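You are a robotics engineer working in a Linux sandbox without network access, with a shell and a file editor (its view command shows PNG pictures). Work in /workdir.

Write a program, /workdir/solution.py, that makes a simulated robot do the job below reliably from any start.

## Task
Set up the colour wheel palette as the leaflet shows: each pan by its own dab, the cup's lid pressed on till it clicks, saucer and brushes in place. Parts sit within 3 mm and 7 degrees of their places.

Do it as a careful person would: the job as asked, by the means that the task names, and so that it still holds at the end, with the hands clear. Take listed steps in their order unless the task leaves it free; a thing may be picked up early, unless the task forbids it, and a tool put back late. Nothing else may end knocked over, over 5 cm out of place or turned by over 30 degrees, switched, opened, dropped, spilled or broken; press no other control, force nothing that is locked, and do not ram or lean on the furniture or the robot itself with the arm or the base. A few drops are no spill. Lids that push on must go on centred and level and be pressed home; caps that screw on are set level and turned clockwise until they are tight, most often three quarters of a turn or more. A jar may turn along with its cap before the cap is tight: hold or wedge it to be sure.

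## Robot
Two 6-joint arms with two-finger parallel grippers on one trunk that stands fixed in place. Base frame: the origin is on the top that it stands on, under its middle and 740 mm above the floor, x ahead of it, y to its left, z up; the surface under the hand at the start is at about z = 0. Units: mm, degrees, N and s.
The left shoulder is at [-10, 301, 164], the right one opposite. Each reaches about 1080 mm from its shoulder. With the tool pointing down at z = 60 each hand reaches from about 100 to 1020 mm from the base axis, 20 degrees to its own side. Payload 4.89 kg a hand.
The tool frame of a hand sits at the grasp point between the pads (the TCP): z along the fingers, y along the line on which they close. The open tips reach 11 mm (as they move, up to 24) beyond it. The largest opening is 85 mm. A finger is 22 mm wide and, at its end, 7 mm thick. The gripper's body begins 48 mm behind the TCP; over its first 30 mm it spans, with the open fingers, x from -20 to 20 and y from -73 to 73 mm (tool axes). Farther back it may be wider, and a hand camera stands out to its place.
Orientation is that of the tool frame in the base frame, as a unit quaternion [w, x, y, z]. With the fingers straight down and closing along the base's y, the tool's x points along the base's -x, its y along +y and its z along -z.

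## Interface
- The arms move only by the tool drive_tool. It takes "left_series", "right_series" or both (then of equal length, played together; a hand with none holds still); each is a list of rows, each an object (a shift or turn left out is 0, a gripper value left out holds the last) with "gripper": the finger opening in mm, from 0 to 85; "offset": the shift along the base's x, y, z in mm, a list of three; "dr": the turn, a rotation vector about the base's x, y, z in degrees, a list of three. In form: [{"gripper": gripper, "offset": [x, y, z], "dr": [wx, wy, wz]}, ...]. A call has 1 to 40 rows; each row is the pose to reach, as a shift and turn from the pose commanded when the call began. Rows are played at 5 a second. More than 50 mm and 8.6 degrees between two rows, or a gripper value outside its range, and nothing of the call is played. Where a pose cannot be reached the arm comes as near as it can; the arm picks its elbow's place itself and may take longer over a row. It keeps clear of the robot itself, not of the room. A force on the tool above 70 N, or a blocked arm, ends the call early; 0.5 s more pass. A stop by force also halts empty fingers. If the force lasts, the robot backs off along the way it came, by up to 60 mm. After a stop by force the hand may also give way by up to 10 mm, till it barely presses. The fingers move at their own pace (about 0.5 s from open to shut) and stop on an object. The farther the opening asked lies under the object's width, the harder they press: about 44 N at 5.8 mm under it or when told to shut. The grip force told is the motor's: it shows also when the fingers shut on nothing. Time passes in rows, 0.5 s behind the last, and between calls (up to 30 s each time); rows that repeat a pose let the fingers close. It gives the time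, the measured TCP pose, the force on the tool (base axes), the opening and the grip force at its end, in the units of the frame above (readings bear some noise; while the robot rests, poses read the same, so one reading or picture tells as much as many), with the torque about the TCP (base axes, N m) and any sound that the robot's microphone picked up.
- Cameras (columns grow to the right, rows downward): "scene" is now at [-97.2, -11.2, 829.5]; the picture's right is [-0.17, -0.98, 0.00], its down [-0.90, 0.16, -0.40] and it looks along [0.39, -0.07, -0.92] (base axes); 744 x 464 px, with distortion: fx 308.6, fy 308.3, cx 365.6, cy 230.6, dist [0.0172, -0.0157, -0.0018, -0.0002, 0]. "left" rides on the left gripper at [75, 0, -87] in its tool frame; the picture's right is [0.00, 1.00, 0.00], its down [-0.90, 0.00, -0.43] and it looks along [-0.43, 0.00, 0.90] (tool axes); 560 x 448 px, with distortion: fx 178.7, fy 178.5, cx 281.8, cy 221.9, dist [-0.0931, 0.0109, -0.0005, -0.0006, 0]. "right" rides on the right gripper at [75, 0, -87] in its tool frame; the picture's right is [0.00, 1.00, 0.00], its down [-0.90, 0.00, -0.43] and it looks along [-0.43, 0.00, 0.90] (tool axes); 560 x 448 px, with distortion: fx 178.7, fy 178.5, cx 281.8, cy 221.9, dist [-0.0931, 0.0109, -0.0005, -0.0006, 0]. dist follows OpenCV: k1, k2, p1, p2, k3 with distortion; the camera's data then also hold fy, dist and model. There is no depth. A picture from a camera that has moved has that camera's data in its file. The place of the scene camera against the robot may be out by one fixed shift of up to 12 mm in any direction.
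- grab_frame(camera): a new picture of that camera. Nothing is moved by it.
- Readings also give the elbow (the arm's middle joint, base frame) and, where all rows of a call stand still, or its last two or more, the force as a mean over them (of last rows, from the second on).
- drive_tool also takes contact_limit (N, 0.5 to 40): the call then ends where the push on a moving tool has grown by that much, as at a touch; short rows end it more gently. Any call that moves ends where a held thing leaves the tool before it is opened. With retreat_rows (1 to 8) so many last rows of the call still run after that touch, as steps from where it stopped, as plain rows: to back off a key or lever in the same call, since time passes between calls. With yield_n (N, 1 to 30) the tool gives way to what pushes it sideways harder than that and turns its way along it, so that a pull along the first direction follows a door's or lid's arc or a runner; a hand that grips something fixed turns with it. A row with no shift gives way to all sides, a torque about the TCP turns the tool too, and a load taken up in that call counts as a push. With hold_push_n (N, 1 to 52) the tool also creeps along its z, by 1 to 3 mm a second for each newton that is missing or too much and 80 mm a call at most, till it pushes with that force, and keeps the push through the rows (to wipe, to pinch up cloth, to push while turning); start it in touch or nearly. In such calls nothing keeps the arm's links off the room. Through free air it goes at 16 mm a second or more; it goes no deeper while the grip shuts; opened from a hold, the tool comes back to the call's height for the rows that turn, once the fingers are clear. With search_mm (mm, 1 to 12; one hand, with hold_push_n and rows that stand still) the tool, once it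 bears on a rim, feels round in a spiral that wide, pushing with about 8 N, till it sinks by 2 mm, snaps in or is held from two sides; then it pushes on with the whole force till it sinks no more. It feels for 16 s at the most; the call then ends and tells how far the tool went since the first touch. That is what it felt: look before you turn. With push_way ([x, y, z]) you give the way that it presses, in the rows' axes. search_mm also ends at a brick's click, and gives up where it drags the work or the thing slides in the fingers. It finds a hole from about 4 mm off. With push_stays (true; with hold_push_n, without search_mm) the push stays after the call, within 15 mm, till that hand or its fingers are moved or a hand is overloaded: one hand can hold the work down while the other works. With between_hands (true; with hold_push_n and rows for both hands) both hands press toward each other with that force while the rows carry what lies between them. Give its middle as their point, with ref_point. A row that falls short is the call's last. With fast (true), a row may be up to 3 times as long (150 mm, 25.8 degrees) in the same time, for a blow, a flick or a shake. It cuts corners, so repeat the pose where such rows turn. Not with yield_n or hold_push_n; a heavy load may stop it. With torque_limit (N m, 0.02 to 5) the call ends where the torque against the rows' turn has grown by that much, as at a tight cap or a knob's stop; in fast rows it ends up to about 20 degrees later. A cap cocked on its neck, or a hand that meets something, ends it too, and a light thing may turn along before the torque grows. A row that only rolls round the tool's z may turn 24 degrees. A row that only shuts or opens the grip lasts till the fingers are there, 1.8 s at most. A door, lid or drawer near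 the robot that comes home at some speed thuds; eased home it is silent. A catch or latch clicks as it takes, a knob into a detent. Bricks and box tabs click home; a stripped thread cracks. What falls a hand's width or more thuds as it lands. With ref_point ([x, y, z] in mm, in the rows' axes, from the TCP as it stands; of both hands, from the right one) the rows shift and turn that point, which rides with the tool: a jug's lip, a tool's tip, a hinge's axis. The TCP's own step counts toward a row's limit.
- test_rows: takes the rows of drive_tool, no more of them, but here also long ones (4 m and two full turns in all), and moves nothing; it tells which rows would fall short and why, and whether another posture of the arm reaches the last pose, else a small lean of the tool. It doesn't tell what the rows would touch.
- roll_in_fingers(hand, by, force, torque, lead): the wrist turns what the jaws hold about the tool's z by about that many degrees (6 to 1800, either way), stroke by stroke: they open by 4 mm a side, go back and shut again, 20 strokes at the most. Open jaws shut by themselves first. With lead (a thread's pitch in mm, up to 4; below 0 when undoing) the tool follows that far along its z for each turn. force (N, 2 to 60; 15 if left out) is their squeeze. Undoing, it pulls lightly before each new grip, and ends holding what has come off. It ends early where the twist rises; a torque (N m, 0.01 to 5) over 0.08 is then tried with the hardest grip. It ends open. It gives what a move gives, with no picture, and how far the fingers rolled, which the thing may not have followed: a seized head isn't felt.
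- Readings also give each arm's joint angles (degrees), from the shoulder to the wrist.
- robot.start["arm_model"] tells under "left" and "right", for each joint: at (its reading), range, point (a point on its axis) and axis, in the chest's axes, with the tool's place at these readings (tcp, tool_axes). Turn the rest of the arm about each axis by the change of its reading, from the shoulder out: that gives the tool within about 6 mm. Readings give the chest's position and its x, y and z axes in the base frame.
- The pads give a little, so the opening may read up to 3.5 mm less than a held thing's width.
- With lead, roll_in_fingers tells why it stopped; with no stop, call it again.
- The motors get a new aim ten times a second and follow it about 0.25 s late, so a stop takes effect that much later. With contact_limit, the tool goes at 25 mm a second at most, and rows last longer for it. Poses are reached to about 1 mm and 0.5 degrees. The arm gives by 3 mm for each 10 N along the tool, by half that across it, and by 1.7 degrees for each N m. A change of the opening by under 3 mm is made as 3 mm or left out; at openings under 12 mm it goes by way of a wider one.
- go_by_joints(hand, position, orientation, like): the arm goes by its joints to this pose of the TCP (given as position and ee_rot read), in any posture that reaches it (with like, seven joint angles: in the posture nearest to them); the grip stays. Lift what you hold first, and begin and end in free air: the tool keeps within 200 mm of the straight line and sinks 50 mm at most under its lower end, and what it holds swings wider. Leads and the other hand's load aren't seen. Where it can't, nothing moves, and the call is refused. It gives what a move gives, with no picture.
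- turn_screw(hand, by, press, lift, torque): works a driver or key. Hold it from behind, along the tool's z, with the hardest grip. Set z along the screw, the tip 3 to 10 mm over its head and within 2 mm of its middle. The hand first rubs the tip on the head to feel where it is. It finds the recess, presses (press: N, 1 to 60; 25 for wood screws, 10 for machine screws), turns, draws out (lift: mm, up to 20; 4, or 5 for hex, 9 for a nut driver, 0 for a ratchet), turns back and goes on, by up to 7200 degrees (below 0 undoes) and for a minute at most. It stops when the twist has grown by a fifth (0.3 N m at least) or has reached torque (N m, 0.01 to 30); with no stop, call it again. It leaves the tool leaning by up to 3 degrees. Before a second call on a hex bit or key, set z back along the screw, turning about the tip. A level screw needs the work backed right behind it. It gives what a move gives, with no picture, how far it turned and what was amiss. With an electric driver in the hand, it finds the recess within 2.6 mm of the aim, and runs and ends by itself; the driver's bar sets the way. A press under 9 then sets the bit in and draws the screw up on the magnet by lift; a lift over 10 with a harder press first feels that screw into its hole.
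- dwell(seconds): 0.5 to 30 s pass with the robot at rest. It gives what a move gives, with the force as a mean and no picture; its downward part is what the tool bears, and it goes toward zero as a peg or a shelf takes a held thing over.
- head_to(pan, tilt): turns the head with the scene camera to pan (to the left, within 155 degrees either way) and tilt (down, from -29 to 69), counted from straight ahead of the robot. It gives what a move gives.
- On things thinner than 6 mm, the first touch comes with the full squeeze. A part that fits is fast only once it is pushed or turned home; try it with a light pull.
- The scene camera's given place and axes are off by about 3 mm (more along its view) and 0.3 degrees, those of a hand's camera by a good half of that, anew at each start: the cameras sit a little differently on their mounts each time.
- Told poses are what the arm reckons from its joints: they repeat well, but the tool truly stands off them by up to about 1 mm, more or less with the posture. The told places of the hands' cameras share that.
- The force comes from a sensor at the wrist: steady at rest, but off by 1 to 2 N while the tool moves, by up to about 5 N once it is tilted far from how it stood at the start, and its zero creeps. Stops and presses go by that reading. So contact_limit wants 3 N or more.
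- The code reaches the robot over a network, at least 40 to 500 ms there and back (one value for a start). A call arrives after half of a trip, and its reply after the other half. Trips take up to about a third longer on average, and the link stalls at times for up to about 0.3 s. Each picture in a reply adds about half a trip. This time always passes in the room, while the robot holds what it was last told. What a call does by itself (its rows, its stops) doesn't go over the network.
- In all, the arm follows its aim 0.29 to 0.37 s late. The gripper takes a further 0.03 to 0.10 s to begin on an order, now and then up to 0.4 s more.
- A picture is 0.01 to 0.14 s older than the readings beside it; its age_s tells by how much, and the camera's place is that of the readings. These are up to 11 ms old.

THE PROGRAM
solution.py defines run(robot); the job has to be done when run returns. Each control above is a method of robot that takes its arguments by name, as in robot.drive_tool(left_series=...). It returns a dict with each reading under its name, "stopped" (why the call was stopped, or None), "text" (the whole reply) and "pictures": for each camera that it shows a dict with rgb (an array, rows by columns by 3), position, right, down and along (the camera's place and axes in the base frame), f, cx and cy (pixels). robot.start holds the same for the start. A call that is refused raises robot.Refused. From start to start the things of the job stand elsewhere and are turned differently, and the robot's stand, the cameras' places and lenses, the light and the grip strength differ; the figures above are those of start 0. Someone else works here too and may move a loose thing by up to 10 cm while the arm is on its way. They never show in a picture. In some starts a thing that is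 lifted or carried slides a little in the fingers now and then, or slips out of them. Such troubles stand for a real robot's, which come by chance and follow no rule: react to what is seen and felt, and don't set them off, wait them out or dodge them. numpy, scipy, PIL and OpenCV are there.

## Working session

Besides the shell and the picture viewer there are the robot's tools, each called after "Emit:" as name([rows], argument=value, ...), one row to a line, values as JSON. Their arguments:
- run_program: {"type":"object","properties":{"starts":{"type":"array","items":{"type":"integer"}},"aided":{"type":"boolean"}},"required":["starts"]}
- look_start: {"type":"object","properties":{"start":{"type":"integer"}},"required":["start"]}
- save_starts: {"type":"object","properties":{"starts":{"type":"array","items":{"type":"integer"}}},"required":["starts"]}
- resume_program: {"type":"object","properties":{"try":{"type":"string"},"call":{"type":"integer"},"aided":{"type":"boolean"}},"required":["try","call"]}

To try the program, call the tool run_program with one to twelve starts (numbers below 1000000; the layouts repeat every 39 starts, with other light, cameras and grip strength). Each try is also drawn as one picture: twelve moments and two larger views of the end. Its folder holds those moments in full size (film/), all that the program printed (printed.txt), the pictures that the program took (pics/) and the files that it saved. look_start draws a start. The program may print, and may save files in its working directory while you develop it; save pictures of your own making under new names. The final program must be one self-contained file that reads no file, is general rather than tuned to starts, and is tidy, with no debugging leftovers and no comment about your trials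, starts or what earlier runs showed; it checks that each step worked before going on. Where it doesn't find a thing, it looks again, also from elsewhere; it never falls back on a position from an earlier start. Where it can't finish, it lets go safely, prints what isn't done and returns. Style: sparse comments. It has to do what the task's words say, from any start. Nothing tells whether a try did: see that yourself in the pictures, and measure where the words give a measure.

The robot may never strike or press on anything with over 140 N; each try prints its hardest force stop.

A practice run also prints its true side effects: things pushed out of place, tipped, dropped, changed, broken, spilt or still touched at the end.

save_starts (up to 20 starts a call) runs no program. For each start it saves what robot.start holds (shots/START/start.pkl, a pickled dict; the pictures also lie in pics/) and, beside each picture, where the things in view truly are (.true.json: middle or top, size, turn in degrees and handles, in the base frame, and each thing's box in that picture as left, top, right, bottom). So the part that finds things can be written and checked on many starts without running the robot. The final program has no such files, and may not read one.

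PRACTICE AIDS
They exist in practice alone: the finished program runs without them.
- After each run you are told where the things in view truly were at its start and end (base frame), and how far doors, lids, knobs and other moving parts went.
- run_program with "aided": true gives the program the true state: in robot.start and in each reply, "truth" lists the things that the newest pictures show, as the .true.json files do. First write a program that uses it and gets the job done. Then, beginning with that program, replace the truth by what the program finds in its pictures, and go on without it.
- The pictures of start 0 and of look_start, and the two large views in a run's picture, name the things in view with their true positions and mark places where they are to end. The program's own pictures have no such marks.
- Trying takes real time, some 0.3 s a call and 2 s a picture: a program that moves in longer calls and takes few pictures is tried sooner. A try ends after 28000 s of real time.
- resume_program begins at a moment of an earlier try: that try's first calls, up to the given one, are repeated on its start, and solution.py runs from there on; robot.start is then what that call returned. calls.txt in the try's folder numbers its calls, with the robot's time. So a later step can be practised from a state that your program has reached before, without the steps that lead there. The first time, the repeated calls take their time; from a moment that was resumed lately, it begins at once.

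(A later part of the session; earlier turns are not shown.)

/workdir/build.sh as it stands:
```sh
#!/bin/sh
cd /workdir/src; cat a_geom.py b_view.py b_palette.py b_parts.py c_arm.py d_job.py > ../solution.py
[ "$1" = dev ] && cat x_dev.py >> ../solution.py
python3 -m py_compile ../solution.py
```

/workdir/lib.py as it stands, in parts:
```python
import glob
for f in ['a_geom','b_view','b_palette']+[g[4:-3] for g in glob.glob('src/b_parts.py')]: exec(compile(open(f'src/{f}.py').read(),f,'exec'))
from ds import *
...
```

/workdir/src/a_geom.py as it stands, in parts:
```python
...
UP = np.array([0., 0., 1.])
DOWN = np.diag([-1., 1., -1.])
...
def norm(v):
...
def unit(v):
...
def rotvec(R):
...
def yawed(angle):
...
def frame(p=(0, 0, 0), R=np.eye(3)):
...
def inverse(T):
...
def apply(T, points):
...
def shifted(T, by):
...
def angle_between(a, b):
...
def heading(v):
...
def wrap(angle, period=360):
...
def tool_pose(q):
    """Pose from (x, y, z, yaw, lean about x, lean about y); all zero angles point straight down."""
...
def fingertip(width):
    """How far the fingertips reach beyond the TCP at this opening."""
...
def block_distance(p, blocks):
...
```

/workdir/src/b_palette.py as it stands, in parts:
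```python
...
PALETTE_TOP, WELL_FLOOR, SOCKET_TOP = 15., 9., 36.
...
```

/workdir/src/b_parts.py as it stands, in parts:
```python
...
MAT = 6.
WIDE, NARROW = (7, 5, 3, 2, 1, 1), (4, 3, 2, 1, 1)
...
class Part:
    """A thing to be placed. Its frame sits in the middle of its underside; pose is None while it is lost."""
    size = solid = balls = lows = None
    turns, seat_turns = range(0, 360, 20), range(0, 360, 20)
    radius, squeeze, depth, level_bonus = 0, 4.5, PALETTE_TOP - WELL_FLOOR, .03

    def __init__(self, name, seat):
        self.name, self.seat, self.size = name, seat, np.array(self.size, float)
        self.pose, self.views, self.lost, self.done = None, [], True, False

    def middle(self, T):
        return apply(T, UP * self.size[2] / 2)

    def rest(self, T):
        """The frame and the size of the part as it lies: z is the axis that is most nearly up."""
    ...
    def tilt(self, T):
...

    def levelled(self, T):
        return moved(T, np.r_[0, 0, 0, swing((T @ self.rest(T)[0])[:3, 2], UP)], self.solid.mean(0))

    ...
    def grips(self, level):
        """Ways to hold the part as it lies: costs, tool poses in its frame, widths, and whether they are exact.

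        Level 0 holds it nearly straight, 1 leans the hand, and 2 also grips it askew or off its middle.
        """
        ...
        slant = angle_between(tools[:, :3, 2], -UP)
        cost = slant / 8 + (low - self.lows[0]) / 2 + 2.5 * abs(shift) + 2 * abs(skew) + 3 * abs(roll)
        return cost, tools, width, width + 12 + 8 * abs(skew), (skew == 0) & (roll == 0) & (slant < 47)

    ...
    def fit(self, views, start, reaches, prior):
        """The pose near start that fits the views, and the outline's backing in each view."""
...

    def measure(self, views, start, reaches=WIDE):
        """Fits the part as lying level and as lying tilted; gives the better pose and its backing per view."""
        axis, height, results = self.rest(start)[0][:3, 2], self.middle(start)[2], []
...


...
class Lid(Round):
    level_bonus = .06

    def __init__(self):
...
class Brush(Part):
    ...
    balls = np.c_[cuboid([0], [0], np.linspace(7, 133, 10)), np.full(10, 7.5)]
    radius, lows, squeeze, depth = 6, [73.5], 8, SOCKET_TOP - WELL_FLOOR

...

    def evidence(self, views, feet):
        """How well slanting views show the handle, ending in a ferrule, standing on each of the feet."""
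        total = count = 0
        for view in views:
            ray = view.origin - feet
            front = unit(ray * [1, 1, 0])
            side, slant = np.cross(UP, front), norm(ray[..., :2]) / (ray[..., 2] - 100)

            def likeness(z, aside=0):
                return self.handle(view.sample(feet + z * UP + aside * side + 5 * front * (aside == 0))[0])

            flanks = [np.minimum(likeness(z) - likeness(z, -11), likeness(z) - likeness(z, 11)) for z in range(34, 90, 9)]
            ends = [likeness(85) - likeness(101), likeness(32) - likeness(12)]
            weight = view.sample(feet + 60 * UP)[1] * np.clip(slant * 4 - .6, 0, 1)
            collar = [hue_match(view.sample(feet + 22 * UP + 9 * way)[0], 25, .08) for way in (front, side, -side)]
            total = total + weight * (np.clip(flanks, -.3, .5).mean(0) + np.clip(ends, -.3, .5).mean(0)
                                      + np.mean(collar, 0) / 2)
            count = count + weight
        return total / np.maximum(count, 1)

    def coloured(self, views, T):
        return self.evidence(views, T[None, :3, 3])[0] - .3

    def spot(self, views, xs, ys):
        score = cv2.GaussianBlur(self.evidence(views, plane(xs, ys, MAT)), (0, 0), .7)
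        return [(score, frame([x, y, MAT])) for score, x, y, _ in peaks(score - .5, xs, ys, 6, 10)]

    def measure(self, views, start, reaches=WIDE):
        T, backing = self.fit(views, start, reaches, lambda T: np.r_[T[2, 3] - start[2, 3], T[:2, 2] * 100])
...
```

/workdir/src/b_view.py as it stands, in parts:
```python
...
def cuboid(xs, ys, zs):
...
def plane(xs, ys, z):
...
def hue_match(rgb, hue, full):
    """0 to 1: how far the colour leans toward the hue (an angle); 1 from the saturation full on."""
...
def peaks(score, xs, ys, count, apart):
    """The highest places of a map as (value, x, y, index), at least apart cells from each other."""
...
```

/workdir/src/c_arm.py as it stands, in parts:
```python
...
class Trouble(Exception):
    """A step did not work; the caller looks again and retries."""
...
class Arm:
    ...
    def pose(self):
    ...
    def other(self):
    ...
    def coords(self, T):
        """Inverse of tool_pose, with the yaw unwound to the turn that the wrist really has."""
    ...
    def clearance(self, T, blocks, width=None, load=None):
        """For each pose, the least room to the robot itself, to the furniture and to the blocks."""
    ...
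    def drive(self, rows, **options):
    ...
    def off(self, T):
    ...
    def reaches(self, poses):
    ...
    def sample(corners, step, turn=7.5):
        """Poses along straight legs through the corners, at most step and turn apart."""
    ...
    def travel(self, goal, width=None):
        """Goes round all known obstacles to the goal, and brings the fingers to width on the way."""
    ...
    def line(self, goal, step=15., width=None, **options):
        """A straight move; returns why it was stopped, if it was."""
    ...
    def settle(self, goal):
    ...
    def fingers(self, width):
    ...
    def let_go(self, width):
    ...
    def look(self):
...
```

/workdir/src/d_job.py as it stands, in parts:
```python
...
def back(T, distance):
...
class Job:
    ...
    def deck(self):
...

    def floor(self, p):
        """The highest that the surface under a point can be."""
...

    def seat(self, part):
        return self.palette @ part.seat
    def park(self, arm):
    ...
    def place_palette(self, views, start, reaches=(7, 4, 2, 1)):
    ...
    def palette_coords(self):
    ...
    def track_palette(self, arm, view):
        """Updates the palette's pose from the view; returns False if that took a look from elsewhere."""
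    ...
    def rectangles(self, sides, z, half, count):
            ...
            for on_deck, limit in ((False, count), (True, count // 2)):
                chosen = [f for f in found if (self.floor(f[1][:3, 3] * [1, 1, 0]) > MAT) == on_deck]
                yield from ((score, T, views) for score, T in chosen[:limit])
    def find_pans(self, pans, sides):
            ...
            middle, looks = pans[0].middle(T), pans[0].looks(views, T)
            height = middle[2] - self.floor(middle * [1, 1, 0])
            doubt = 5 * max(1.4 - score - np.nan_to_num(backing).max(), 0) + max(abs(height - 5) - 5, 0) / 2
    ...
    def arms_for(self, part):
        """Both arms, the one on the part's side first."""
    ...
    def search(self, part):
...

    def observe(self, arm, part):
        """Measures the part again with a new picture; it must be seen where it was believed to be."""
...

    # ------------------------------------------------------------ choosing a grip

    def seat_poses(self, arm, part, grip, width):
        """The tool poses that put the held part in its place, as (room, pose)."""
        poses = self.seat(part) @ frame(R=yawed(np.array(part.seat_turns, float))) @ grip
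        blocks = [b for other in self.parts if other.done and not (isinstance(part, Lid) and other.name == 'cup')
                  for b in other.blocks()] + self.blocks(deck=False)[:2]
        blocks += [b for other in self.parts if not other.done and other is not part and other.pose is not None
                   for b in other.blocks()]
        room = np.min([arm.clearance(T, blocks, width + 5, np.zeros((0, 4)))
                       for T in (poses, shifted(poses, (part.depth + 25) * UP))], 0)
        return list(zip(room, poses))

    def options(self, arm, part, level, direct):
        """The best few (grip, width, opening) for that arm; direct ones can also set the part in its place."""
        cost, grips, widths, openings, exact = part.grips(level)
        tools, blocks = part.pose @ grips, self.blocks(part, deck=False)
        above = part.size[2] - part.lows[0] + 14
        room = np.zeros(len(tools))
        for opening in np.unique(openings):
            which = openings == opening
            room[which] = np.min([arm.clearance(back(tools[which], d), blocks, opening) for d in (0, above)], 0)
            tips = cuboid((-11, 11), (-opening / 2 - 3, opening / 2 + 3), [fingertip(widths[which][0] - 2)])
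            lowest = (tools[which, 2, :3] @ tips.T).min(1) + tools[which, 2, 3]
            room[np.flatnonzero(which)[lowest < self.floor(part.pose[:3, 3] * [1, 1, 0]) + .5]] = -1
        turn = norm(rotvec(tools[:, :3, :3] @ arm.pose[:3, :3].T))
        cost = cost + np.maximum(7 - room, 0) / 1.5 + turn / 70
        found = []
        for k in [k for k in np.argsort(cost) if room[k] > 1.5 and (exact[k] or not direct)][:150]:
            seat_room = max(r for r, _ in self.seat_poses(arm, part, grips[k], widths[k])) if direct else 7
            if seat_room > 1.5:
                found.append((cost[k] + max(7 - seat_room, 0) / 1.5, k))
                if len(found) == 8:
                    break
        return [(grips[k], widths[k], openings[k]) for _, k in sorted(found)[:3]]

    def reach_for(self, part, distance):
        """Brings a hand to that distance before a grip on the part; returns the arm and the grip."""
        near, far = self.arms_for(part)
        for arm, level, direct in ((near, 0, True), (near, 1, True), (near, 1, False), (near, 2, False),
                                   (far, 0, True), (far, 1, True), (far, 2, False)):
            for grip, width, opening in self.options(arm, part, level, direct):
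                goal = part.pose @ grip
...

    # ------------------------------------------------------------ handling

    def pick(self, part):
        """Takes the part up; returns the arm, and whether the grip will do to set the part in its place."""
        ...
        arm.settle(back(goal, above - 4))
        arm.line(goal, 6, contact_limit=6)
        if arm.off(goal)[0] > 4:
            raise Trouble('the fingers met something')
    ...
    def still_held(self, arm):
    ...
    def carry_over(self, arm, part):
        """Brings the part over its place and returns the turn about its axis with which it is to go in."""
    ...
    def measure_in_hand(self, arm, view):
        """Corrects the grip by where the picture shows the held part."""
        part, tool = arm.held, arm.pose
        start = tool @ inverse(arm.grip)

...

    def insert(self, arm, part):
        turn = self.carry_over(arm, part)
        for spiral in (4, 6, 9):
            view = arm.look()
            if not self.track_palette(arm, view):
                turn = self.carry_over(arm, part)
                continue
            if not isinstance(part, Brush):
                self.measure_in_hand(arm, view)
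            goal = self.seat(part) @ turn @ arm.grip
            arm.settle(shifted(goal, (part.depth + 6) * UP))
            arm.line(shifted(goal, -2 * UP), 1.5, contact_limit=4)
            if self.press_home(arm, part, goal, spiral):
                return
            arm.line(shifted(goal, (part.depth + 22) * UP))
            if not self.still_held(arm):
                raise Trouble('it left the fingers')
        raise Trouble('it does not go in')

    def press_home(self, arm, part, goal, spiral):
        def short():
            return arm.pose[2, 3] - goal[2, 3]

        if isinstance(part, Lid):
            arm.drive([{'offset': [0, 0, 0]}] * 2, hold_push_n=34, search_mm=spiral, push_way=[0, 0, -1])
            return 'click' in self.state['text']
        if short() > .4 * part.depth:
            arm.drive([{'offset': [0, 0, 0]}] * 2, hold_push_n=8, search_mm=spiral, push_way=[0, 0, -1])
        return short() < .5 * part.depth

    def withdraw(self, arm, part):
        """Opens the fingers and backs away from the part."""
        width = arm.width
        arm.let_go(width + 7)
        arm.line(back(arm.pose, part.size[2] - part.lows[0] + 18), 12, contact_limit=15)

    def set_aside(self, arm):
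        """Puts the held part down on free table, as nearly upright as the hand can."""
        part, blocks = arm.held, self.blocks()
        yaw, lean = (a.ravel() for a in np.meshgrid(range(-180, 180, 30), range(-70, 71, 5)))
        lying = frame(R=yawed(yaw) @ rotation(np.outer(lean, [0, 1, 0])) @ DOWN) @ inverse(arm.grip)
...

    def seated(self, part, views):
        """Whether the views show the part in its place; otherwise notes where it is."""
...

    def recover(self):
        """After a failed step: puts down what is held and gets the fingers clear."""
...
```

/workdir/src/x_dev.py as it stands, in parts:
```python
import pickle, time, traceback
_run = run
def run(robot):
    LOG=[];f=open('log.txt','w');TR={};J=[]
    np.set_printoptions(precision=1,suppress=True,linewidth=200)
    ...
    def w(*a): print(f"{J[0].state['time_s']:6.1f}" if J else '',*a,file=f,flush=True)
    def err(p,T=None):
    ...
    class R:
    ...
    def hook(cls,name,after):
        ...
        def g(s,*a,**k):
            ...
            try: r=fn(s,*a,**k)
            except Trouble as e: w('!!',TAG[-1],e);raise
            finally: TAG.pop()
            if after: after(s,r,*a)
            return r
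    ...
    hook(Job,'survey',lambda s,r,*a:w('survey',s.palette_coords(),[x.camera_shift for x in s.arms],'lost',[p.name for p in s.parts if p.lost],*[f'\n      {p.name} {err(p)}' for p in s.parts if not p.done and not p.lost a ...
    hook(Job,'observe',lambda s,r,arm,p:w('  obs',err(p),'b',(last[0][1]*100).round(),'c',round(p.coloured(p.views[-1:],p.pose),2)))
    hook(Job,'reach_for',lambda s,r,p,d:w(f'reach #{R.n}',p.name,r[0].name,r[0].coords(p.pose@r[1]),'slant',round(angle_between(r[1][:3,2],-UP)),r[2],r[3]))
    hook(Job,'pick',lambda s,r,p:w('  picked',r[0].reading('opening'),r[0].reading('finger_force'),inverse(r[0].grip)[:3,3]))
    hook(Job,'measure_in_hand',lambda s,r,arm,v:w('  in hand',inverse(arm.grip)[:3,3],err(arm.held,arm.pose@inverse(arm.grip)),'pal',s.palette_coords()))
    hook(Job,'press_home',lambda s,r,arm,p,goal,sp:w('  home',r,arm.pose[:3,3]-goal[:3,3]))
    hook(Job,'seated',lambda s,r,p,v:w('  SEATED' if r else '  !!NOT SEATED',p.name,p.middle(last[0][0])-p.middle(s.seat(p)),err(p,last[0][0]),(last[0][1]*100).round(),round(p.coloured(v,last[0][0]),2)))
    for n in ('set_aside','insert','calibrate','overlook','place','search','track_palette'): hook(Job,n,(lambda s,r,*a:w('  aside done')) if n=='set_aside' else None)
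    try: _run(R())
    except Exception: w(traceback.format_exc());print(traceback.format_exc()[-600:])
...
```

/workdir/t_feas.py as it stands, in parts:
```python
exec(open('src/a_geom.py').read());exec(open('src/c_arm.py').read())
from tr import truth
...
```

View /workdir/tmp/a.png

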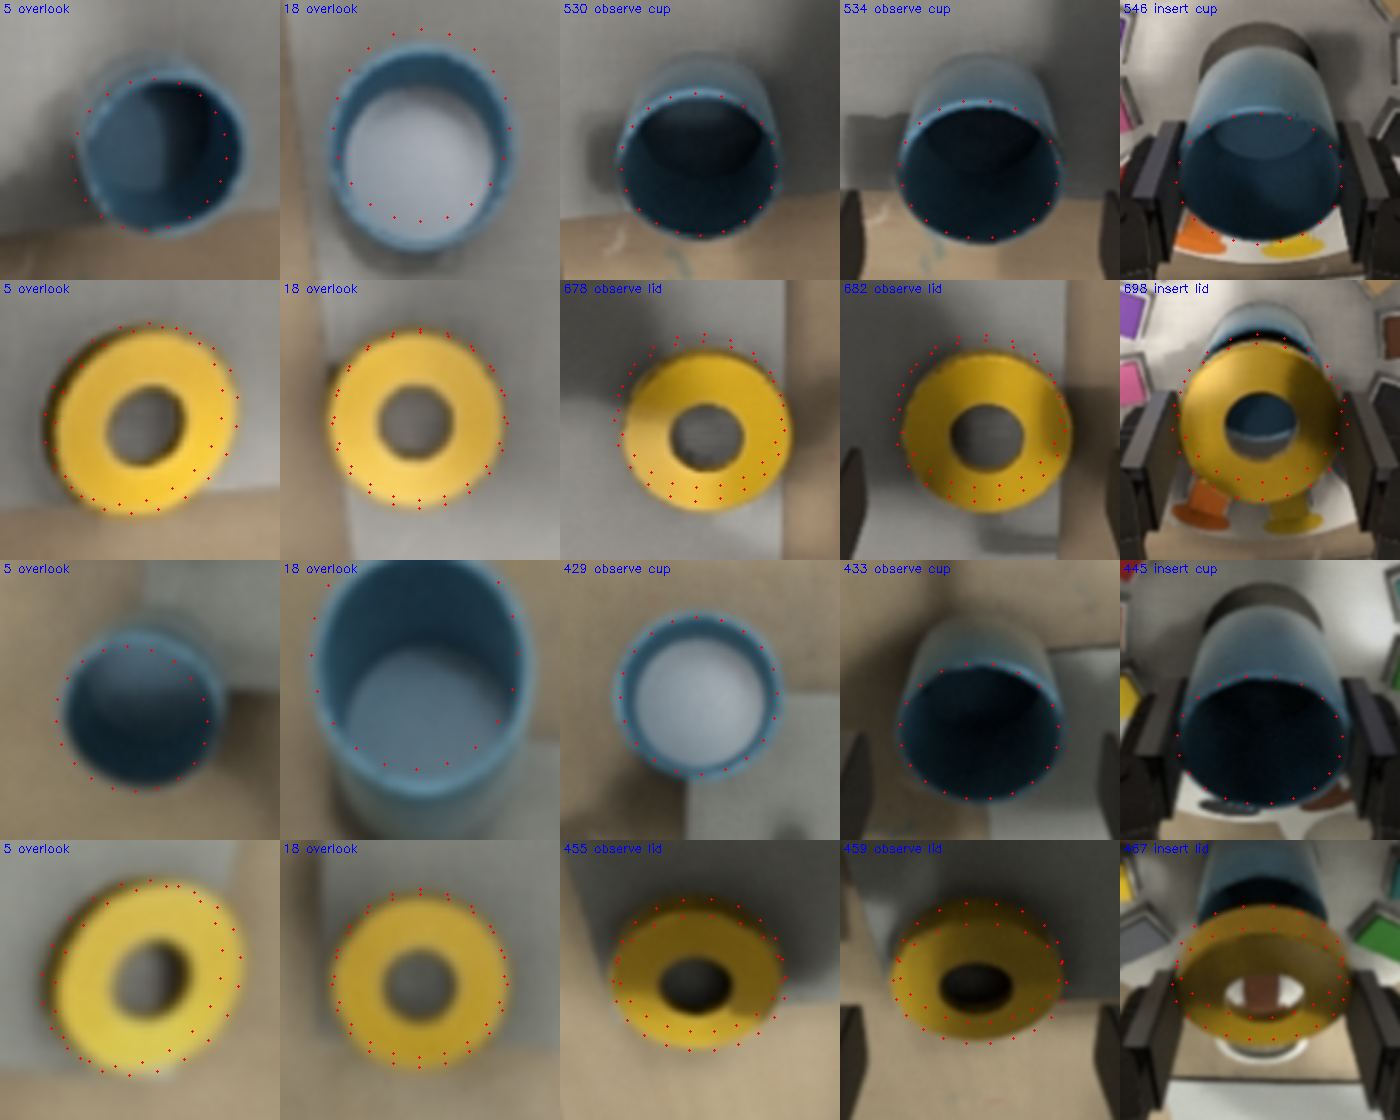

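```bash
cd /workdir; python3 - <<'E'
s=open('src/d_job.py').read()
def rep(a,b):
    global s
    assert a in s,a
    s=s.replace(a,b)
def cut(a,b,new):
    global s
    i=s.index(a);j=s.index(b,i);s=s[:i]+new+s[j:]
cut("    def observe(","    # ------------------------------------------------------------ choosing",'''    def look_across(self, arm, part, tool):
        """A view of the part from another side than the one from which the camera sees it at that tool pose."""
        middle = part.middle(part.pose)
        yaw, top = arm.coords(tool)[3], middle[2] + part.size[2] / 2
        turn, ahead, aside, up = (a.ravel() for a in np.meshgrid(
            range(-120, 121, 30), (-20, 30, 80), (-60, 0, 60), (65, 115)))
        turned = yawed(yaw + turn)
        poses = frame(middle * [1, 1, 0] + (turned @ np.c_[ahead, aside, top + up][..., None])[..., 0], turned @ DOWN)
        rays, first = (poses @ CAMERA)[:, :3] - middle, (tool @ CAMERA)[:3] - middle
        slant = angle_between(rays, UP)
        cost = (np.maximum(45 - angle_between(rays, first), 0) / 8 + abs(turn) / 90 + norm(rays) / 60
                + np.maximum(slant - 30, 0) / 8 + np.maximum(part.least_slant - slant, 0))
        room = arm.clearance(poses, self.blocks(), max(arm.width, 40))
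        for k in [k for k in np.argsort(cost) if room[k] > 12][:4]:
            try:
                arm.travel(poses[k], max(arm.width, 40))
                return [arm.look()]
            except NoWay:
                continue
        return []

    def observe(self, part, views):
        """Measures the part again; the newest view must show it about where it was believed to be."""
        T, backing = part.measure(views, part.pose)
        if not (backing[-1] > .33 and part.coloured(views[-1:], T) > .5):
            part.lost = True
            raise Trouble('it is not where it was')
        ground = WELL_FLOOR if self.on_deck(T[:3, 3]) else 0
        part.pose = shifted(T, max(ground - 1 - part.lowest(T), 0) * UP)

''')
cut("    def floor(","    def seat(",'''    def on_deck(self, p):
        return block_distance(p * [1, 1, 0], self.deck()) < 0

''')
rep("(self.floor(f[1][:3, 3] * [1, 1, 0]) > MAT) == on_deck","self.on_deck(f[1][:3, 3]) == on_deck")
rep("height = middle[2] - self.floor(middle * [1, 1, 0])","height = middle[2] - (PALETTE_TOP if self.on_deck(middle) else MAT)")
cut("    def seat_poses(","    # ------------------------------------------------------------ handling",'''    def seat_poses(self, arm, part, grip, width):
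        """The tool poses that put the held part in its place, as (room, pose)."""
        poses = self.seat(part) @ frame(R=yawed(np.array(part.seat_turns, float))) @ grip
        blocks = self.blocks(part, deck=False)
        room = np.min([arm.clearance(T, blocks, width + 5, np.zeros((0, 4)))
                       for T in (poses, shifted(poses, (part.depth + 25) * UP))], 0)
        return list(zip(room, poses))

    def options(self, arm, part, level, direct):
        """The best few (grip, width, opening) for that arm; direct ones can also set the part in its place."""
        cost, grips, widths, openings, exact = part.grips(level)
        tools, blocks = part.pose @ grips, self.blocks(part, deck=False)
        room, lowest = np.zeros((2, len(tools)))
        for opening in np.unique(openings):
            k = openings == opening
            room[k] = np.min([arm.clearance(back(tools[k], d), blocks, opening) for d in (0, part.above)], 0)
            tips = cuboid((-11, 11), (-opening / 2 - 3, opening / 2 + 3), [fingertip(widths[k][0] - 2)])
            lowest[k] = (tools[k, 2, :3] @ tips.T).min(1) + tools[k, 2, 3]
        floor = PALETTE_TOP if self.on_deck(part.pose[:3, 3]) else 0 if part.tilt(part.pose) < 5 else MAT - 1
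        turn = norm(rotvec(tools[:, :3, :3] @ arm.pose[:3, :3].T))
        cost = cost + np.maximum(7 - room, 0) / 1.5 + turn / 70 + 1.2 * (lowest < MAT + .5)
        possible = (room > 1.5) & (lowest > floor + .5) & (exact | (not direct))
        found = []
        for k in [k for k in np.argsort(cost) if possible[k]][:150]:
            seat_room = max(r for r, _ in self.seat_poses(arm, part, grips[k], widths[k])) if direct else 7
            if seat_room > 1.5:
                found.append((cost[k] + max(7 - seat_room, 0) / 1.5, k))
                if len(found) == 8:
                    break
        return [(grips[k], widths[k], openings[k]) for _, k in sorted(found)[:3]]

    def grip_choices(self, part):
        """Yields (arm, grip, width, opening, direct), the most promising first."""
        near, far = self.arms_for(part)
        for arm, level, direct in ((near, 0, True), (near, 1, True), (near, 1, False), (near, 2, False),
                                   (far, 0, True), (far, 1, True), (far, 2, False)):
            self.park(arm.other)
            for option in self.options(arm, part, level, direct):
                yield (arm, *option, direct)
        raise Trouble('no grip can be reached')

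    def reach_for(self, part):
        """Brings an open hand to just above the part."""
        for arm, grip, width, opening, direct in self.grip_choices(part):
            goal = part.pose @ grip
            try:
                arm.travel(back(goal, part.above), opening)
            except NoWay:
                continue
            if arm.reaches(np.array([back(goal, d) for d in np.linspace(part.above, 0, 4)])):
                return arm, grip, width, direct

''')
cut("        above = part.size[2] - part.lows[0] + 14\n        for distance","        arm.line(goal, 6, contact_limit=6)",'''        arm, grip, *_ = next(self.grip_choices(part))
        views = self.look_across(arm, part, back(part.pose @ grip, part.above))
        if views:
            self.observe(part, part.views + views)
        for _ in range(3):
            arm, grip, width, direct = self.reach_for(part)
            views.append(arm.look())
            self.observe(part, views if len(views) > 1 else part.views + views)
            shift, turn = arm.off(back(part.pose @ grip, part.above))
            if shift < 4 and turn < 6:
                break
        part.views, goal = views, part.pose @ grip
        arm.settle(back(goal, part.above - 4))
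''')
rep("if arm.off(goal)[0] > 4:","if arm.off(goal)[0] > 4.5:")
rep("part, tool = arm.held, arm.pose\n","part, tool = arm.held, view.tool\n")
cut("    def insert(","    def set_aside(",'''    def insert(self, arm, part):
        turn = self.carry_over(arm, part)
        view = arm.look()
        if not self.track_palette(arm, view):
            turn = self.carry_over(arm, part)
        for spiral in (4, 8):
            if not isinstance(part, Brush):
                self.measure_in_hand(arm, view)
            goal = self.seat(part) @ turn @ arm.grip
            arm.settle(shifted(goal, (part.depth + 6) * UP))
            if self.lower(arm, goal, part.depth * .55, spiral):
                return
            arm.line(shifted(goal, (part.depth + 22) * UP))
            if not self.still_held(arm):
                raise Trouble('it left the fingers')
            view = arm.look()
            self.place_palette([view], self.palette_coords())
        raise Trouble('it does not go in')

    @staticmethod
    def lower(arm, goal, slack, spiral):
        """Lowers the held part by touch; where it bears on a rim, feels round for the way in."""
        for force in (4, 7):
            arm.line(shifted(arm.pose, (goal[2, 3] - 3 - arm.pose[2, 3]) * UP), 1.5, contact_limit=force)
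            if arm.pose[2, 3] < goal[2, 3] + slack:
                return True
        arm.drive([{'offset': [0, 0, 0]}] * 2, hold_push_n=8, search_mm=spiral, push_way=[0, 0, -1])
        return arm.pose[2, 3] < goal[2, 3] + slack

    def withdraw(self, arm, part):
        """Opens the fingers and backs away from the part."""
        arm.let_go(arm.width + 7)
        arm.line(back(arm.pose, part.above + 4), 12, contact_limit=15)

    def press_lid(self, arm, lid):
        """Presses on the lid with both fingertips; returns whether it clicked."""
        width = 32.
        top = apply(self.seat(lid), UP * (lid.size[2] + fingertip(width)))
        goal = tool_pose([*top, arm.coords(arm.pose)[3], 0, 0])
        arm.line(shifted(goal, 16 * UP))
        arm.fingers(width)
        arm.line(shifted(goal, -4 * UP), 1.5, contact_limit=4)
        arm.line(shifted(arm.pose, -18 * UP), 1., contact_limit=36)
        print(self.state['text'])  # DEBUG
        clicked = 'click' in self.state['text']
        arm.line(shifted(goal, 20 * UP))
        arm.fingers(65)
        return clicked

''')
cut("    def seated(","    def recover(",'''    def at_seat(self, part, view):
        """A quick check: does this one view agree closely with the part being in its place?"""
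        seat = self.seat(part)
        T, backing = part.fit([view], seat, NARROW, lambda T: np.r_[T[2, 3] - seat[2, 3], T[:2, 2] * 50] * 3)
        return (len(backing[0]) > 8 and backing[0].mean() > .5 and norm((T - seat)[:2, 3]) < 2.5
                and part.twist(T, seat) < 6 and part.coloured([view], T) > .5)

    def examine(self, part, views):
        """Measures the part near its place from several sides, and notes whether it is in it."""
        seat = self.seat(part)
        T, backing = part.measure(views, seat)
        part.lost = not (np.nanmax(np.r_[backing, 0]) > .33 and part.coloured(views, T) > .5)
        part.done = (not part.lost and norm(part.middle(T) - part.middle(seat)) < 3.5
                     and part.tilt(T) < 9 and part.twist(T, seat) < 7)
        part.pose, part.views = (seat if part.done or part.lost else T), list(views)

    def confirm(self, arm, part):
        part.pose, views = self.seat(part), [arm.look()]
        self.place_palette(views, self.palette_coords())
        part.done = self.at_seat(part, views[0])
        if not part.done:
            views += self.look_across(arm, part, arm.pose)
            self.place_palette(views, self.palette_coords())
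            self.examine(part, views)

    def place(self, part):
        """One try at bringing the part to its place, or a step nearer to it."""
        if part.lost:
            self.search(part)
        arm, direct = self.pick(part)
        if not direct:
            return self.set_aside(arm)
        self.insert(arm, part)
        self.withdraw(arm, part)
        if isinstance(part, Lid):
            self.press_lid(arm, part)
        self.confirm(arm, part)

''')
open('src/d_job.py','w').write(s)

s=open('src/b_parts.py').read()
rep("PALETTE_TOP - WELL_FLOOR, .03\n","PALETTE_TOP - WELL_FLOOR, .03\n    least_slant = 0\n")
rep("        self.pose, self.views, self.lost, self.done = None, [], True, False\n","        self.pose, self.views, self.lost, self.done = None, [], True, False\n        self.above = self.size[2] - self.lows[0] + 14\n")
rep("    def levelled(","""    def twist(self, T, other):
        return 0 if self.radius else abs(wrap(heading(T[:3, 0]) - heading(other[:3, 0]), 180))

    def levelled(""")
rep("radius, lows, squeeze, depth = 6, [73.5], 8, SOCKET_TOP - WELL_FLOOR","radius, lows, squeeze, depth, least_slant = 6, [73.5], 8, SOCKET_TOP - WELL_FLOOR, 22")
cut("    def evidence(","    def measure(self, views, start, reaches=WIDE):\n        T, backing = self.fit(views, start, reaches, lambda T: np.r_[T[2, 3]",'''    def evidence(self, views, feet):
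        """For each of the feet, how well slanting views show the handle with its ferrule, and a collar round it."""
        total = count = 0
        for view in views:
            ray = view.origin - feet
            front = unit(ray * [1, 1, 0])
            side, slant = np.cross(UP, front), norm(ray[..., :2]) / (ray[..., 2] - 100)

            def likeness(z, aside=0):
                return self.handle(view.sample(feet + z * UP + aside * side + 5 * front * (aside == 0))[0])

            flanks = [likeness(z) - np.maximum(likeness(z, -11), likeness(z, 11)) for z in range(34, 90, 9)]
            ends = np.clip([likeness(85) - likeness(101), likeness(34) - likeness(12)], -.3, .5)
            collar = [hue_match(view.sample(feet + 22 * UP + 9 * way)[0], 25, .08) for way in (front, side, -side)]
            weight = view.sample(feet + 60 * UP)[1] * np.clip(slant * 4 - .6, 0, 1)
            total = total + weight * np.array([np.clip(flanks, -.3, .5).mean(0) + ends.mean(0), np.mean(collar, 0)])
            count = count + weight
        return total / np.maximum(count, .5)

    def coloured(self, views, T):
        return self.evidence(views, T[None, :3, 3])[0, 0] + .1

    def spot(self, views, xs, ys):
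        handle, collar = self.evidence(views, plane(xs, ys, MAT))
        score = cv2.GaussianBlur(handle + collar / 2 - .5, (0, 0), .7)
        return [(score, frame([x, y, MAT])) for score, x, y, _ in peaks(score, xs, ys, 6, 10)]

''')
rep("    level_bonus = .06\n","    level_bonus, squeeze, depth = .05, 6, 8\n")
rep("        cost = slant / 8 +","        cost = slant / (3 if self.radius else 8) +")
open('src/b_parts.py','w').write(s)

s=open('src/a_geom.py').read()
rep("MAST = ","CAMERA = np.array([75., 0, -87, 1])\nMAST = ")
open('src/a_geom.py','w').write(s)

s=open('src/x_dev.py').read()
cut("    hook(Job,'observe'","    hook(Job,'pick'",'''    hook(Job,'observe',lambda s,r,p,v:w('  obs',err(p),'b',(last[0][1]*100).round(),'c',round(p.coloured(v[-1:],p.pose),2)))
    hook(Job,'reach_for',lambda s,r,p:w(f'reach #{R.n}',p.name,r[0].name,r[0].coords(p.pose@r[1]),'slant',round(angle_between(r[1][:3,2],-UP)),r[2],r[3]))
''')
cut("    hook(Job,'press_home'","    try: _run",'''    hook(Job,'insert',lambda s,r,arm,p:w('  home',(arm.pose@inverse(arm.grip)-s.seat(p))[:3,3]))
    lf=[None];fit=Part.fit
    def f2(s,*a): lf[0]=fit(s,*a);return lf[0]
    Part.fit=f2
    hook(Job,'at_seat',lambda s,r,p,v:w('  SEATED' if r else '  ?seat',p.name,(lf[0][0]-s.seat(p))[:3,3],round(p.twist(lf[0][0],s.seat(p))),round(np.mean(np.r_[lf[0][1][0],0]),2),round(p.coloured([v],lf[0][0]),2),err(p,s.seat(p))))
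    hook(Job,'examine',lambda s,r,p,v:w('  EXAM ok' if p.done else '  !!NOT SEATED',p.name,p.middle(last[0][0])-p.middle(s.seat(p)),err(p,last[0][0]),(last[0][1]*100).round(),round(p.coloured(v,last[0][0]),2)))
    for n in ('set_aside','calibrate','overlook','search','track_palette','look_across','confirm','press_lid'): hook(Job,n,(lambda s,r,*a:w('  aside done')) if n=='set_aside' else (lambda s,r,*a:w('  click',r)) if n=='press_lid' else None)
    if ONLY:
        pl=Job.place
        def p2(s,p):
            if p.name in ONLY: return pl(s,p)
            p.done=True
        Job.place=p2
''')
s=s.replace("_run = run\n","_run = run\nONLY=['cup','lid']\n")
s=s.replace("""            except Trouble as e: w('!!',TAG[-1],e);raise""","""            except Trouble as e:
                if not hasattr(e,'seen'): w('!!',TAG[-1],e)
                e.seen=1;raise""")
open('src/x_dev.py','w').write(s)
E
./build.sh dev
```

```text
(no output)
```

Emit:
run_program(starts=[3,4,23], aided=true)

```text
start 3: the program ran to its end; ended at 129 s after 90 calls; force stops 0; side effects: none; picture: runs/013_start3/film.png
truly, at the start (base frame, mm): colour wheel palette middle [328.0, -28.0, 18.0], turned -91.0 degrees; blue paint pan middle [180.0, 338.0, 14.0], turned -143.0 degrees; orange paint pan middle [192.0, 254.0, 14.0], turned -139.0 degrees; black paint pan middle [236.0, 182.0, 14.0], turned 126.0 degrees; green paint pan middle [276.0, 374.0, 14.0], turned -56.0 degrees; pink paint pan middle [282.0, 282.0, 14.0], turned 4.0 degrees; grey paint pan middle [289.0, 214.0, 14.0], turned 9.0 degrees; red paint pan middle [185.0, -229.0, 14.0], turned -121.0 degrees; teal paint pan middle [214.0, -324.0, 14.0], turned -8.0 degrees; brown paint pan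 middle [219.0, -392.0, 14.0], turned 6.0 degrees; yellow paint pan middle [243.0, -277.0, 14.0], turned -10.0 degrees; purple paint pan middle [299.0, -329.0, 14.0], turned 76.0 degrees; beige paint pan middle [278.0, -430.0, 13.0], turned 100.0 degrees; wash brush middle [360.0, -327.0, 76.0], turned -86.0 degrees; quill brush middle [364.0, -389.0, 76.0], turned -86.0 degrees; water cup middle [365.0, 255.0, 28.0], turned -105.0 degrees
truly, at the end (base frame, mm): colour wheel palette middle [328.0, -28.0, 18.0], turned -91.0 degrees; blue paint pan middle [180.0, 338.0, 14.0], turned -143.0 degrees; orange paint pan middle [192.0, 254.0, 14.0], turned -139.0 degrees; black paint pan middle [236.0, 182.0, 14.0], turned 126.0 degrees; green paint pan middle [276.0, 374.0, 14.0], turned -56.0 degrees; pink paint pan middle [282.0, 282.0, 14.0], turned 4.0 degrees; grey paint pan middle [289.0, 214.0, 14.0], turned 9.0 degrees; red paint pan middle [185.0, -229.0, 14.0], turned -121.0 degrees; teal paint pan middle [214.0, -324.0, 14.0], turned -8.0 degrees; brown paint pan middle [219.0, -392.0, 14.0], turned 6.0 degrees; yellow paint pan middle [243.0, -277.0, 14.0], turned -10.0 degrees; purple paint pan middle [299.0, -329.0, 14.0], turned 76.0 degrees; beige paint pan middle [278.0, -430.0, 13.0], turned 100.0 degrees; wash brush middle [360.0, -327.0, 76.0], turned -86.0 degrees; quill brush middle [364.0, -389.0, 76.0], turned -86.0 degrees; water cup middle [328.0, -40.0, 31.0], turned -90.0 degrees
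time_s: 122.4
left_position: [330.5, -39.9, 81.0]
left_ee_rot: [-0.001, -0.416, 0.91, 0.001]
left_contact_force: [-0.2, 0.3, 3.4]
left_wrist_torque: [0.0, -0.06, 0.02]
left_opening: 29.2
left_finger_force: 0.5
left_joint angles: [44.9, 15.7, 0.0, 113.9, 129.4, 89.9, 94.1]
left_elbow: [136.0, 334.2, 573.1]
right_position: [370.3, -442.6, 219.3]
right_ee_rot: [0.001, 0.705, 0.709, -0.003]
right_contact_force: [0.5, -0.1, -0.1]
right_wrist_torque: [0.03, 0.06, 0.0]
right_opening: 85.2
right_finger_force: 0.1
right_joint angles: [-29.4, -28.5, 0.0, 129.7, 101.1, 90.3, 60.4]
right_elbow: [-113.0, -313.9, 537.0]
left joints allow a turn about the tool's z of: [270.0, -80.0]
chest position: [0.2, 0.0, 164.1]
chest axes: [[1.0, 0.0, 0.0], [0.0, 1.0, 0.0], [0.0, 0.0, 1.0]]
head pan, tilt: [3.9, 59.6]
stopped in row 17 (left hand): the force on the tool changed by as much as was asked; the commanded pose now lies on the row's line, as far along as the tool got
Everything is in its place.

start 4: the program ran to its end; ended at 133 s after 90 calls; force stops 0; side effects: none; picture: runs/013_start4/film.png
truly, at the start (base frame, mm): colour wheel palette middle [309.0, -87.0, 18.0], turned -88.0 degrees; blue paint pan middle [221.0, 339.0, 12.0], turned 97.0 degrees; orange paint pan middle [185.0, 247.0, 14.0], turned -132.0 degrees; black paint pan middle [179.0, 176.0, 14.0], turned 69.0 degrees; green paint pan middle [280.0, 290.0, 14.0], turned -16.0 degrees; pink paint pan middle [332.0, 191.0, 14.0], turned 93.0 degrees; grey paint pan middle [324.0, 134.0, 14.0], turned -80.0 degrees; red paint pan middle [244.0, -346.0, 14.0], turned -102.0 degrees; teal paint pan middle [233.0, -410.0, 14.0], turned -121.0 degrees; brown paint pan middle [211.0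, -482.0, 14.0], turned 130.0 degrees; yellow paint pan middle [300.0, -333.0, 14.0], turned 20.0 degrees; purple paint pan middle [293.0, -385.0, 14.0], turned 0.0 degrees; beige paint pan middle [303.0, -452.0, 14.0], turned 19.0 degrees; wash brush middle [369.0, -385.0, 76.0], turned -81.0 degrees; quill brush middle [378.0, -446.0, 76.0], turned -81.0 degrees; water cup middle [382.0, 117.0, 28.0], turned 7.0 degrees
truly, at the end (base frame, mm): colour wheel palette middle [309.0, -87.0, 18.0], turned -88.0 degrees; blue paint pan middle [221.0, 339.0, 12.0], turned 97.0 degrees; orange paint pan middle [185.0, 247.0, 14.0], turned -132.0 degrees; black paint pan middle [179.0, 176.0, 14.0], turned 69.0 degrees; green paint pan middle [280.0, 290.0, 14.0], turned -16.0 degrees; pink paint pan middle [332.0, 191.0, 14.0], turned 93.0 degrees; grey paint pan middle [324.0, 134.0, 14.0], turned -80.0 degrees; red paint pan middle [244.0, -346.0, 14.0], turned -102.0 degrees; teal paint pan middle [233.0, -410.0, 14.0], turned -121.0 degrees; brown paint pan middle [211.0, -482.0, 14.0], turned 130.0 degrees; yellow paint pan middle [300.0, -333.0, 14.0], turned 20.0 degrees; purple paint pan middle [293.0, -385.0, 14.0], turned 0.0 degrees; beige paint pan middle [303.0, -452.0, 14.0], turned 19.0 degrees; wash brush middle [369.0, -385.0, 76.0], turned -81.0 degrees; quill brush middle [378.0, -446.0, 76.0], turned -81.0 degrees; water cup middle [309.0, -98.0, 31.0], turned 25.0 degrees
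time_s: 126.6
left_position: [309.5, -98.3, 81.9]
left_ee_rot: [0.001, -0.441, 0.898, -0.002]
left_contact_force: [1.3, 0.0, 3.8]
left_wrist_torque: [-0.07, 0.03, 0.01]
left_opening: 29.2
left_finger_force: 0.4
left_joint angles: [50.9, 20.4, 0.0, 107.2, 127.8, 90.1, 103.1]
left_elbow: [148.2, 301.0, 562.0]
right_position: [369.3, -498.7, 220.0]
right_ee_rot: [0.001, 0.705, 0.71, -0.003]
right_contact_force: [-0.4, 0.3, 0.4]
right_wrist_torque: [-0.04, -0.04, 0.01]
right_opening: 85.3
right_finger_force: 0.1
right_joint angles: [-38.9, -27.1, 0.0, 128.9, 101.9, 90.3, 50.7]
right_elbow: [-86.1, -293.0, 542.1]
left joints allow a turn about the tool's z of: [270.0, -70.0]
chest position: [-0.1, 0.2, 164.0]
chest axes: [[1.0, 0.0, 0.0], [0.0, 1.0, 0.0], [0.0, 0.0, 1.0]]
head pan, tilt: [-9.3, 63.4]
heard: snap
stopped in row 19 (left hand): the force on the tool changed by as much as was asked; the commanded pose now lies on the row's line, as far along as the tool got
Everything is in its place.

start 23: the program ran to its end; ended at 138 s after 85 calls; force stops 0; side effects: none; picture: runs/013_start23/film.png
truly, at the start (base frame, mm): colour wheel palette middle [311.0, -19.0, 18.0], turned -90.0 degrees; blue paint pan middle [195.0, 349.0, 14.0], turned -71.0 degrees; orange paint pan middle [203.0, 284.0, 14.0], turned -68.0 degrees; black paint pan middle [175.0, 221.0, 12.0], turned -22.0 degrees; green paint pan middle [284.0, 363.0, 14.0], turned -148.0 degrees; pink paint pan middle [258.0, 273.0, 14.0], turned 133.0 degrees; grey paint pan middle [286.0, 200.0, 14.0], turned 0.0 degrees; red paint pan middle [204.0, -218.0, 14.0], turned 59.0 degrees; yellow paint pan middle [267.0, -241.0, 14.0], turned 109.0 degrees; purple paint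 pan middle [315.0, -313.0, 14.0], turned 146.0 degrees; beige paint pan middle [321.0, -428.0, 13.0], turned 52.0 degrees; wash brush middle [362.0, -332.0, 76.0], turned -90.0 degrees; quill brush middle [362.0, -394.0, 76.0], turned -90.0 degrees; water cup middle [349.0, 216.0, 28.0], turned 13.0 degrees; glazed saucer middle [410.0, -282.0, 14.0], turned 95.0 degrees; splash lid middle [401.0, 365.0, 10.0], turned -11.0 degrees
truly, at the end (base frame, mm): colour wheel palette middle [311.0, -19.0, 18.0], turned -90.0 degrees; blue paint pan middle [195.0, 349.0, 14.0], turned -71.0 degrees; orange paint pan middle [203.0, 284.0, 14.0], turned -68.0 degrees; black paint pan middle [175.0, 221.0, 12.0], turned -22.0 degrees; green paint pan middle [284.0, 363.0, 14.0], turned -148.0 degrees; pink paint pan middle [258.0, 273.0, 14.0], turned 133.0 degrees; grey paint pan middle [286.0, 200.0, 14.0], turned 0.0 degrees; red paint pan middle [204.0, -218.0, 14.0], turned 59.0 degrees; teal paint pan middle [217.0, -320.0, 14.0], turned -12.0 degrees; brown paint pan middle [217.0, -371.0, 14.0], turned 162.0 degrees; yellow paint pan middle [267.0, -241.0, 14.0], turned 109.0 degrees; purple paint pan middle [315.0, -313.0, 14.0], turned 146.0 degrees; beige paint pan middle [321.0, -428.0, 13.0], turned 52.0 degrees; wash brush middle [362.0, -332.0, 76.0], turned -90.0 degrees; quill brush middle [362.0, -394.0, 76.0], turned -90.0 degrees; water cup middle [312.0, -31.0, 31.0], turned -13.0 degrees
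time_s: 130.2
left_position: [310.8, -31.2, 81.3]
left_ee_rot: [0.0, -0.571, 0.821, -0.001]
left_contact_force: [1.0, -0.6, 3.3]
left_wrist_torque: [-0.08, 0.19, 0.02]
left_opening: 27.7
left_finger_force: 0.2
left_joint angles: [45.9, 13.5, 0.0, 116.9, 130.5, 90.0, 115.5]
left_elbow: [124.1, 344.0, 577.0]
right_position: [370.4, -431.6, 220.3]
right_ee_rot: [0.001, 0.706, 0.708, 0.001]
right_contact_force: [-0.2, -0.4, 0.2]
right_wrist_torque: [0.08, -0.02, -0.02]
right_opening: 85.0
right_finger_force: 0.0
right_joint angles: [-27.7, -28.8, 0.0, 129.7, 100.9, 90.0, 62.2]
right_elbow: [-118.0, -318.1, 536.2]
left joints allow a turn about the tool's z of: [290.0, -60.0]
chest position: [0.1, 0.0, 164.0]
chest axes: [[1.0, 0.0, 0.0], [0.0, 1.0, 0.0], [0.0, 0.0, 1.0]]
head pan, tilt: [-2.6, 64.7]
stopped in row 17 (left hand): the force on the tool changed by as much as was asked; the commanded pose now lies on the row's line, as far along as the tool got
Everything is in its place.
```

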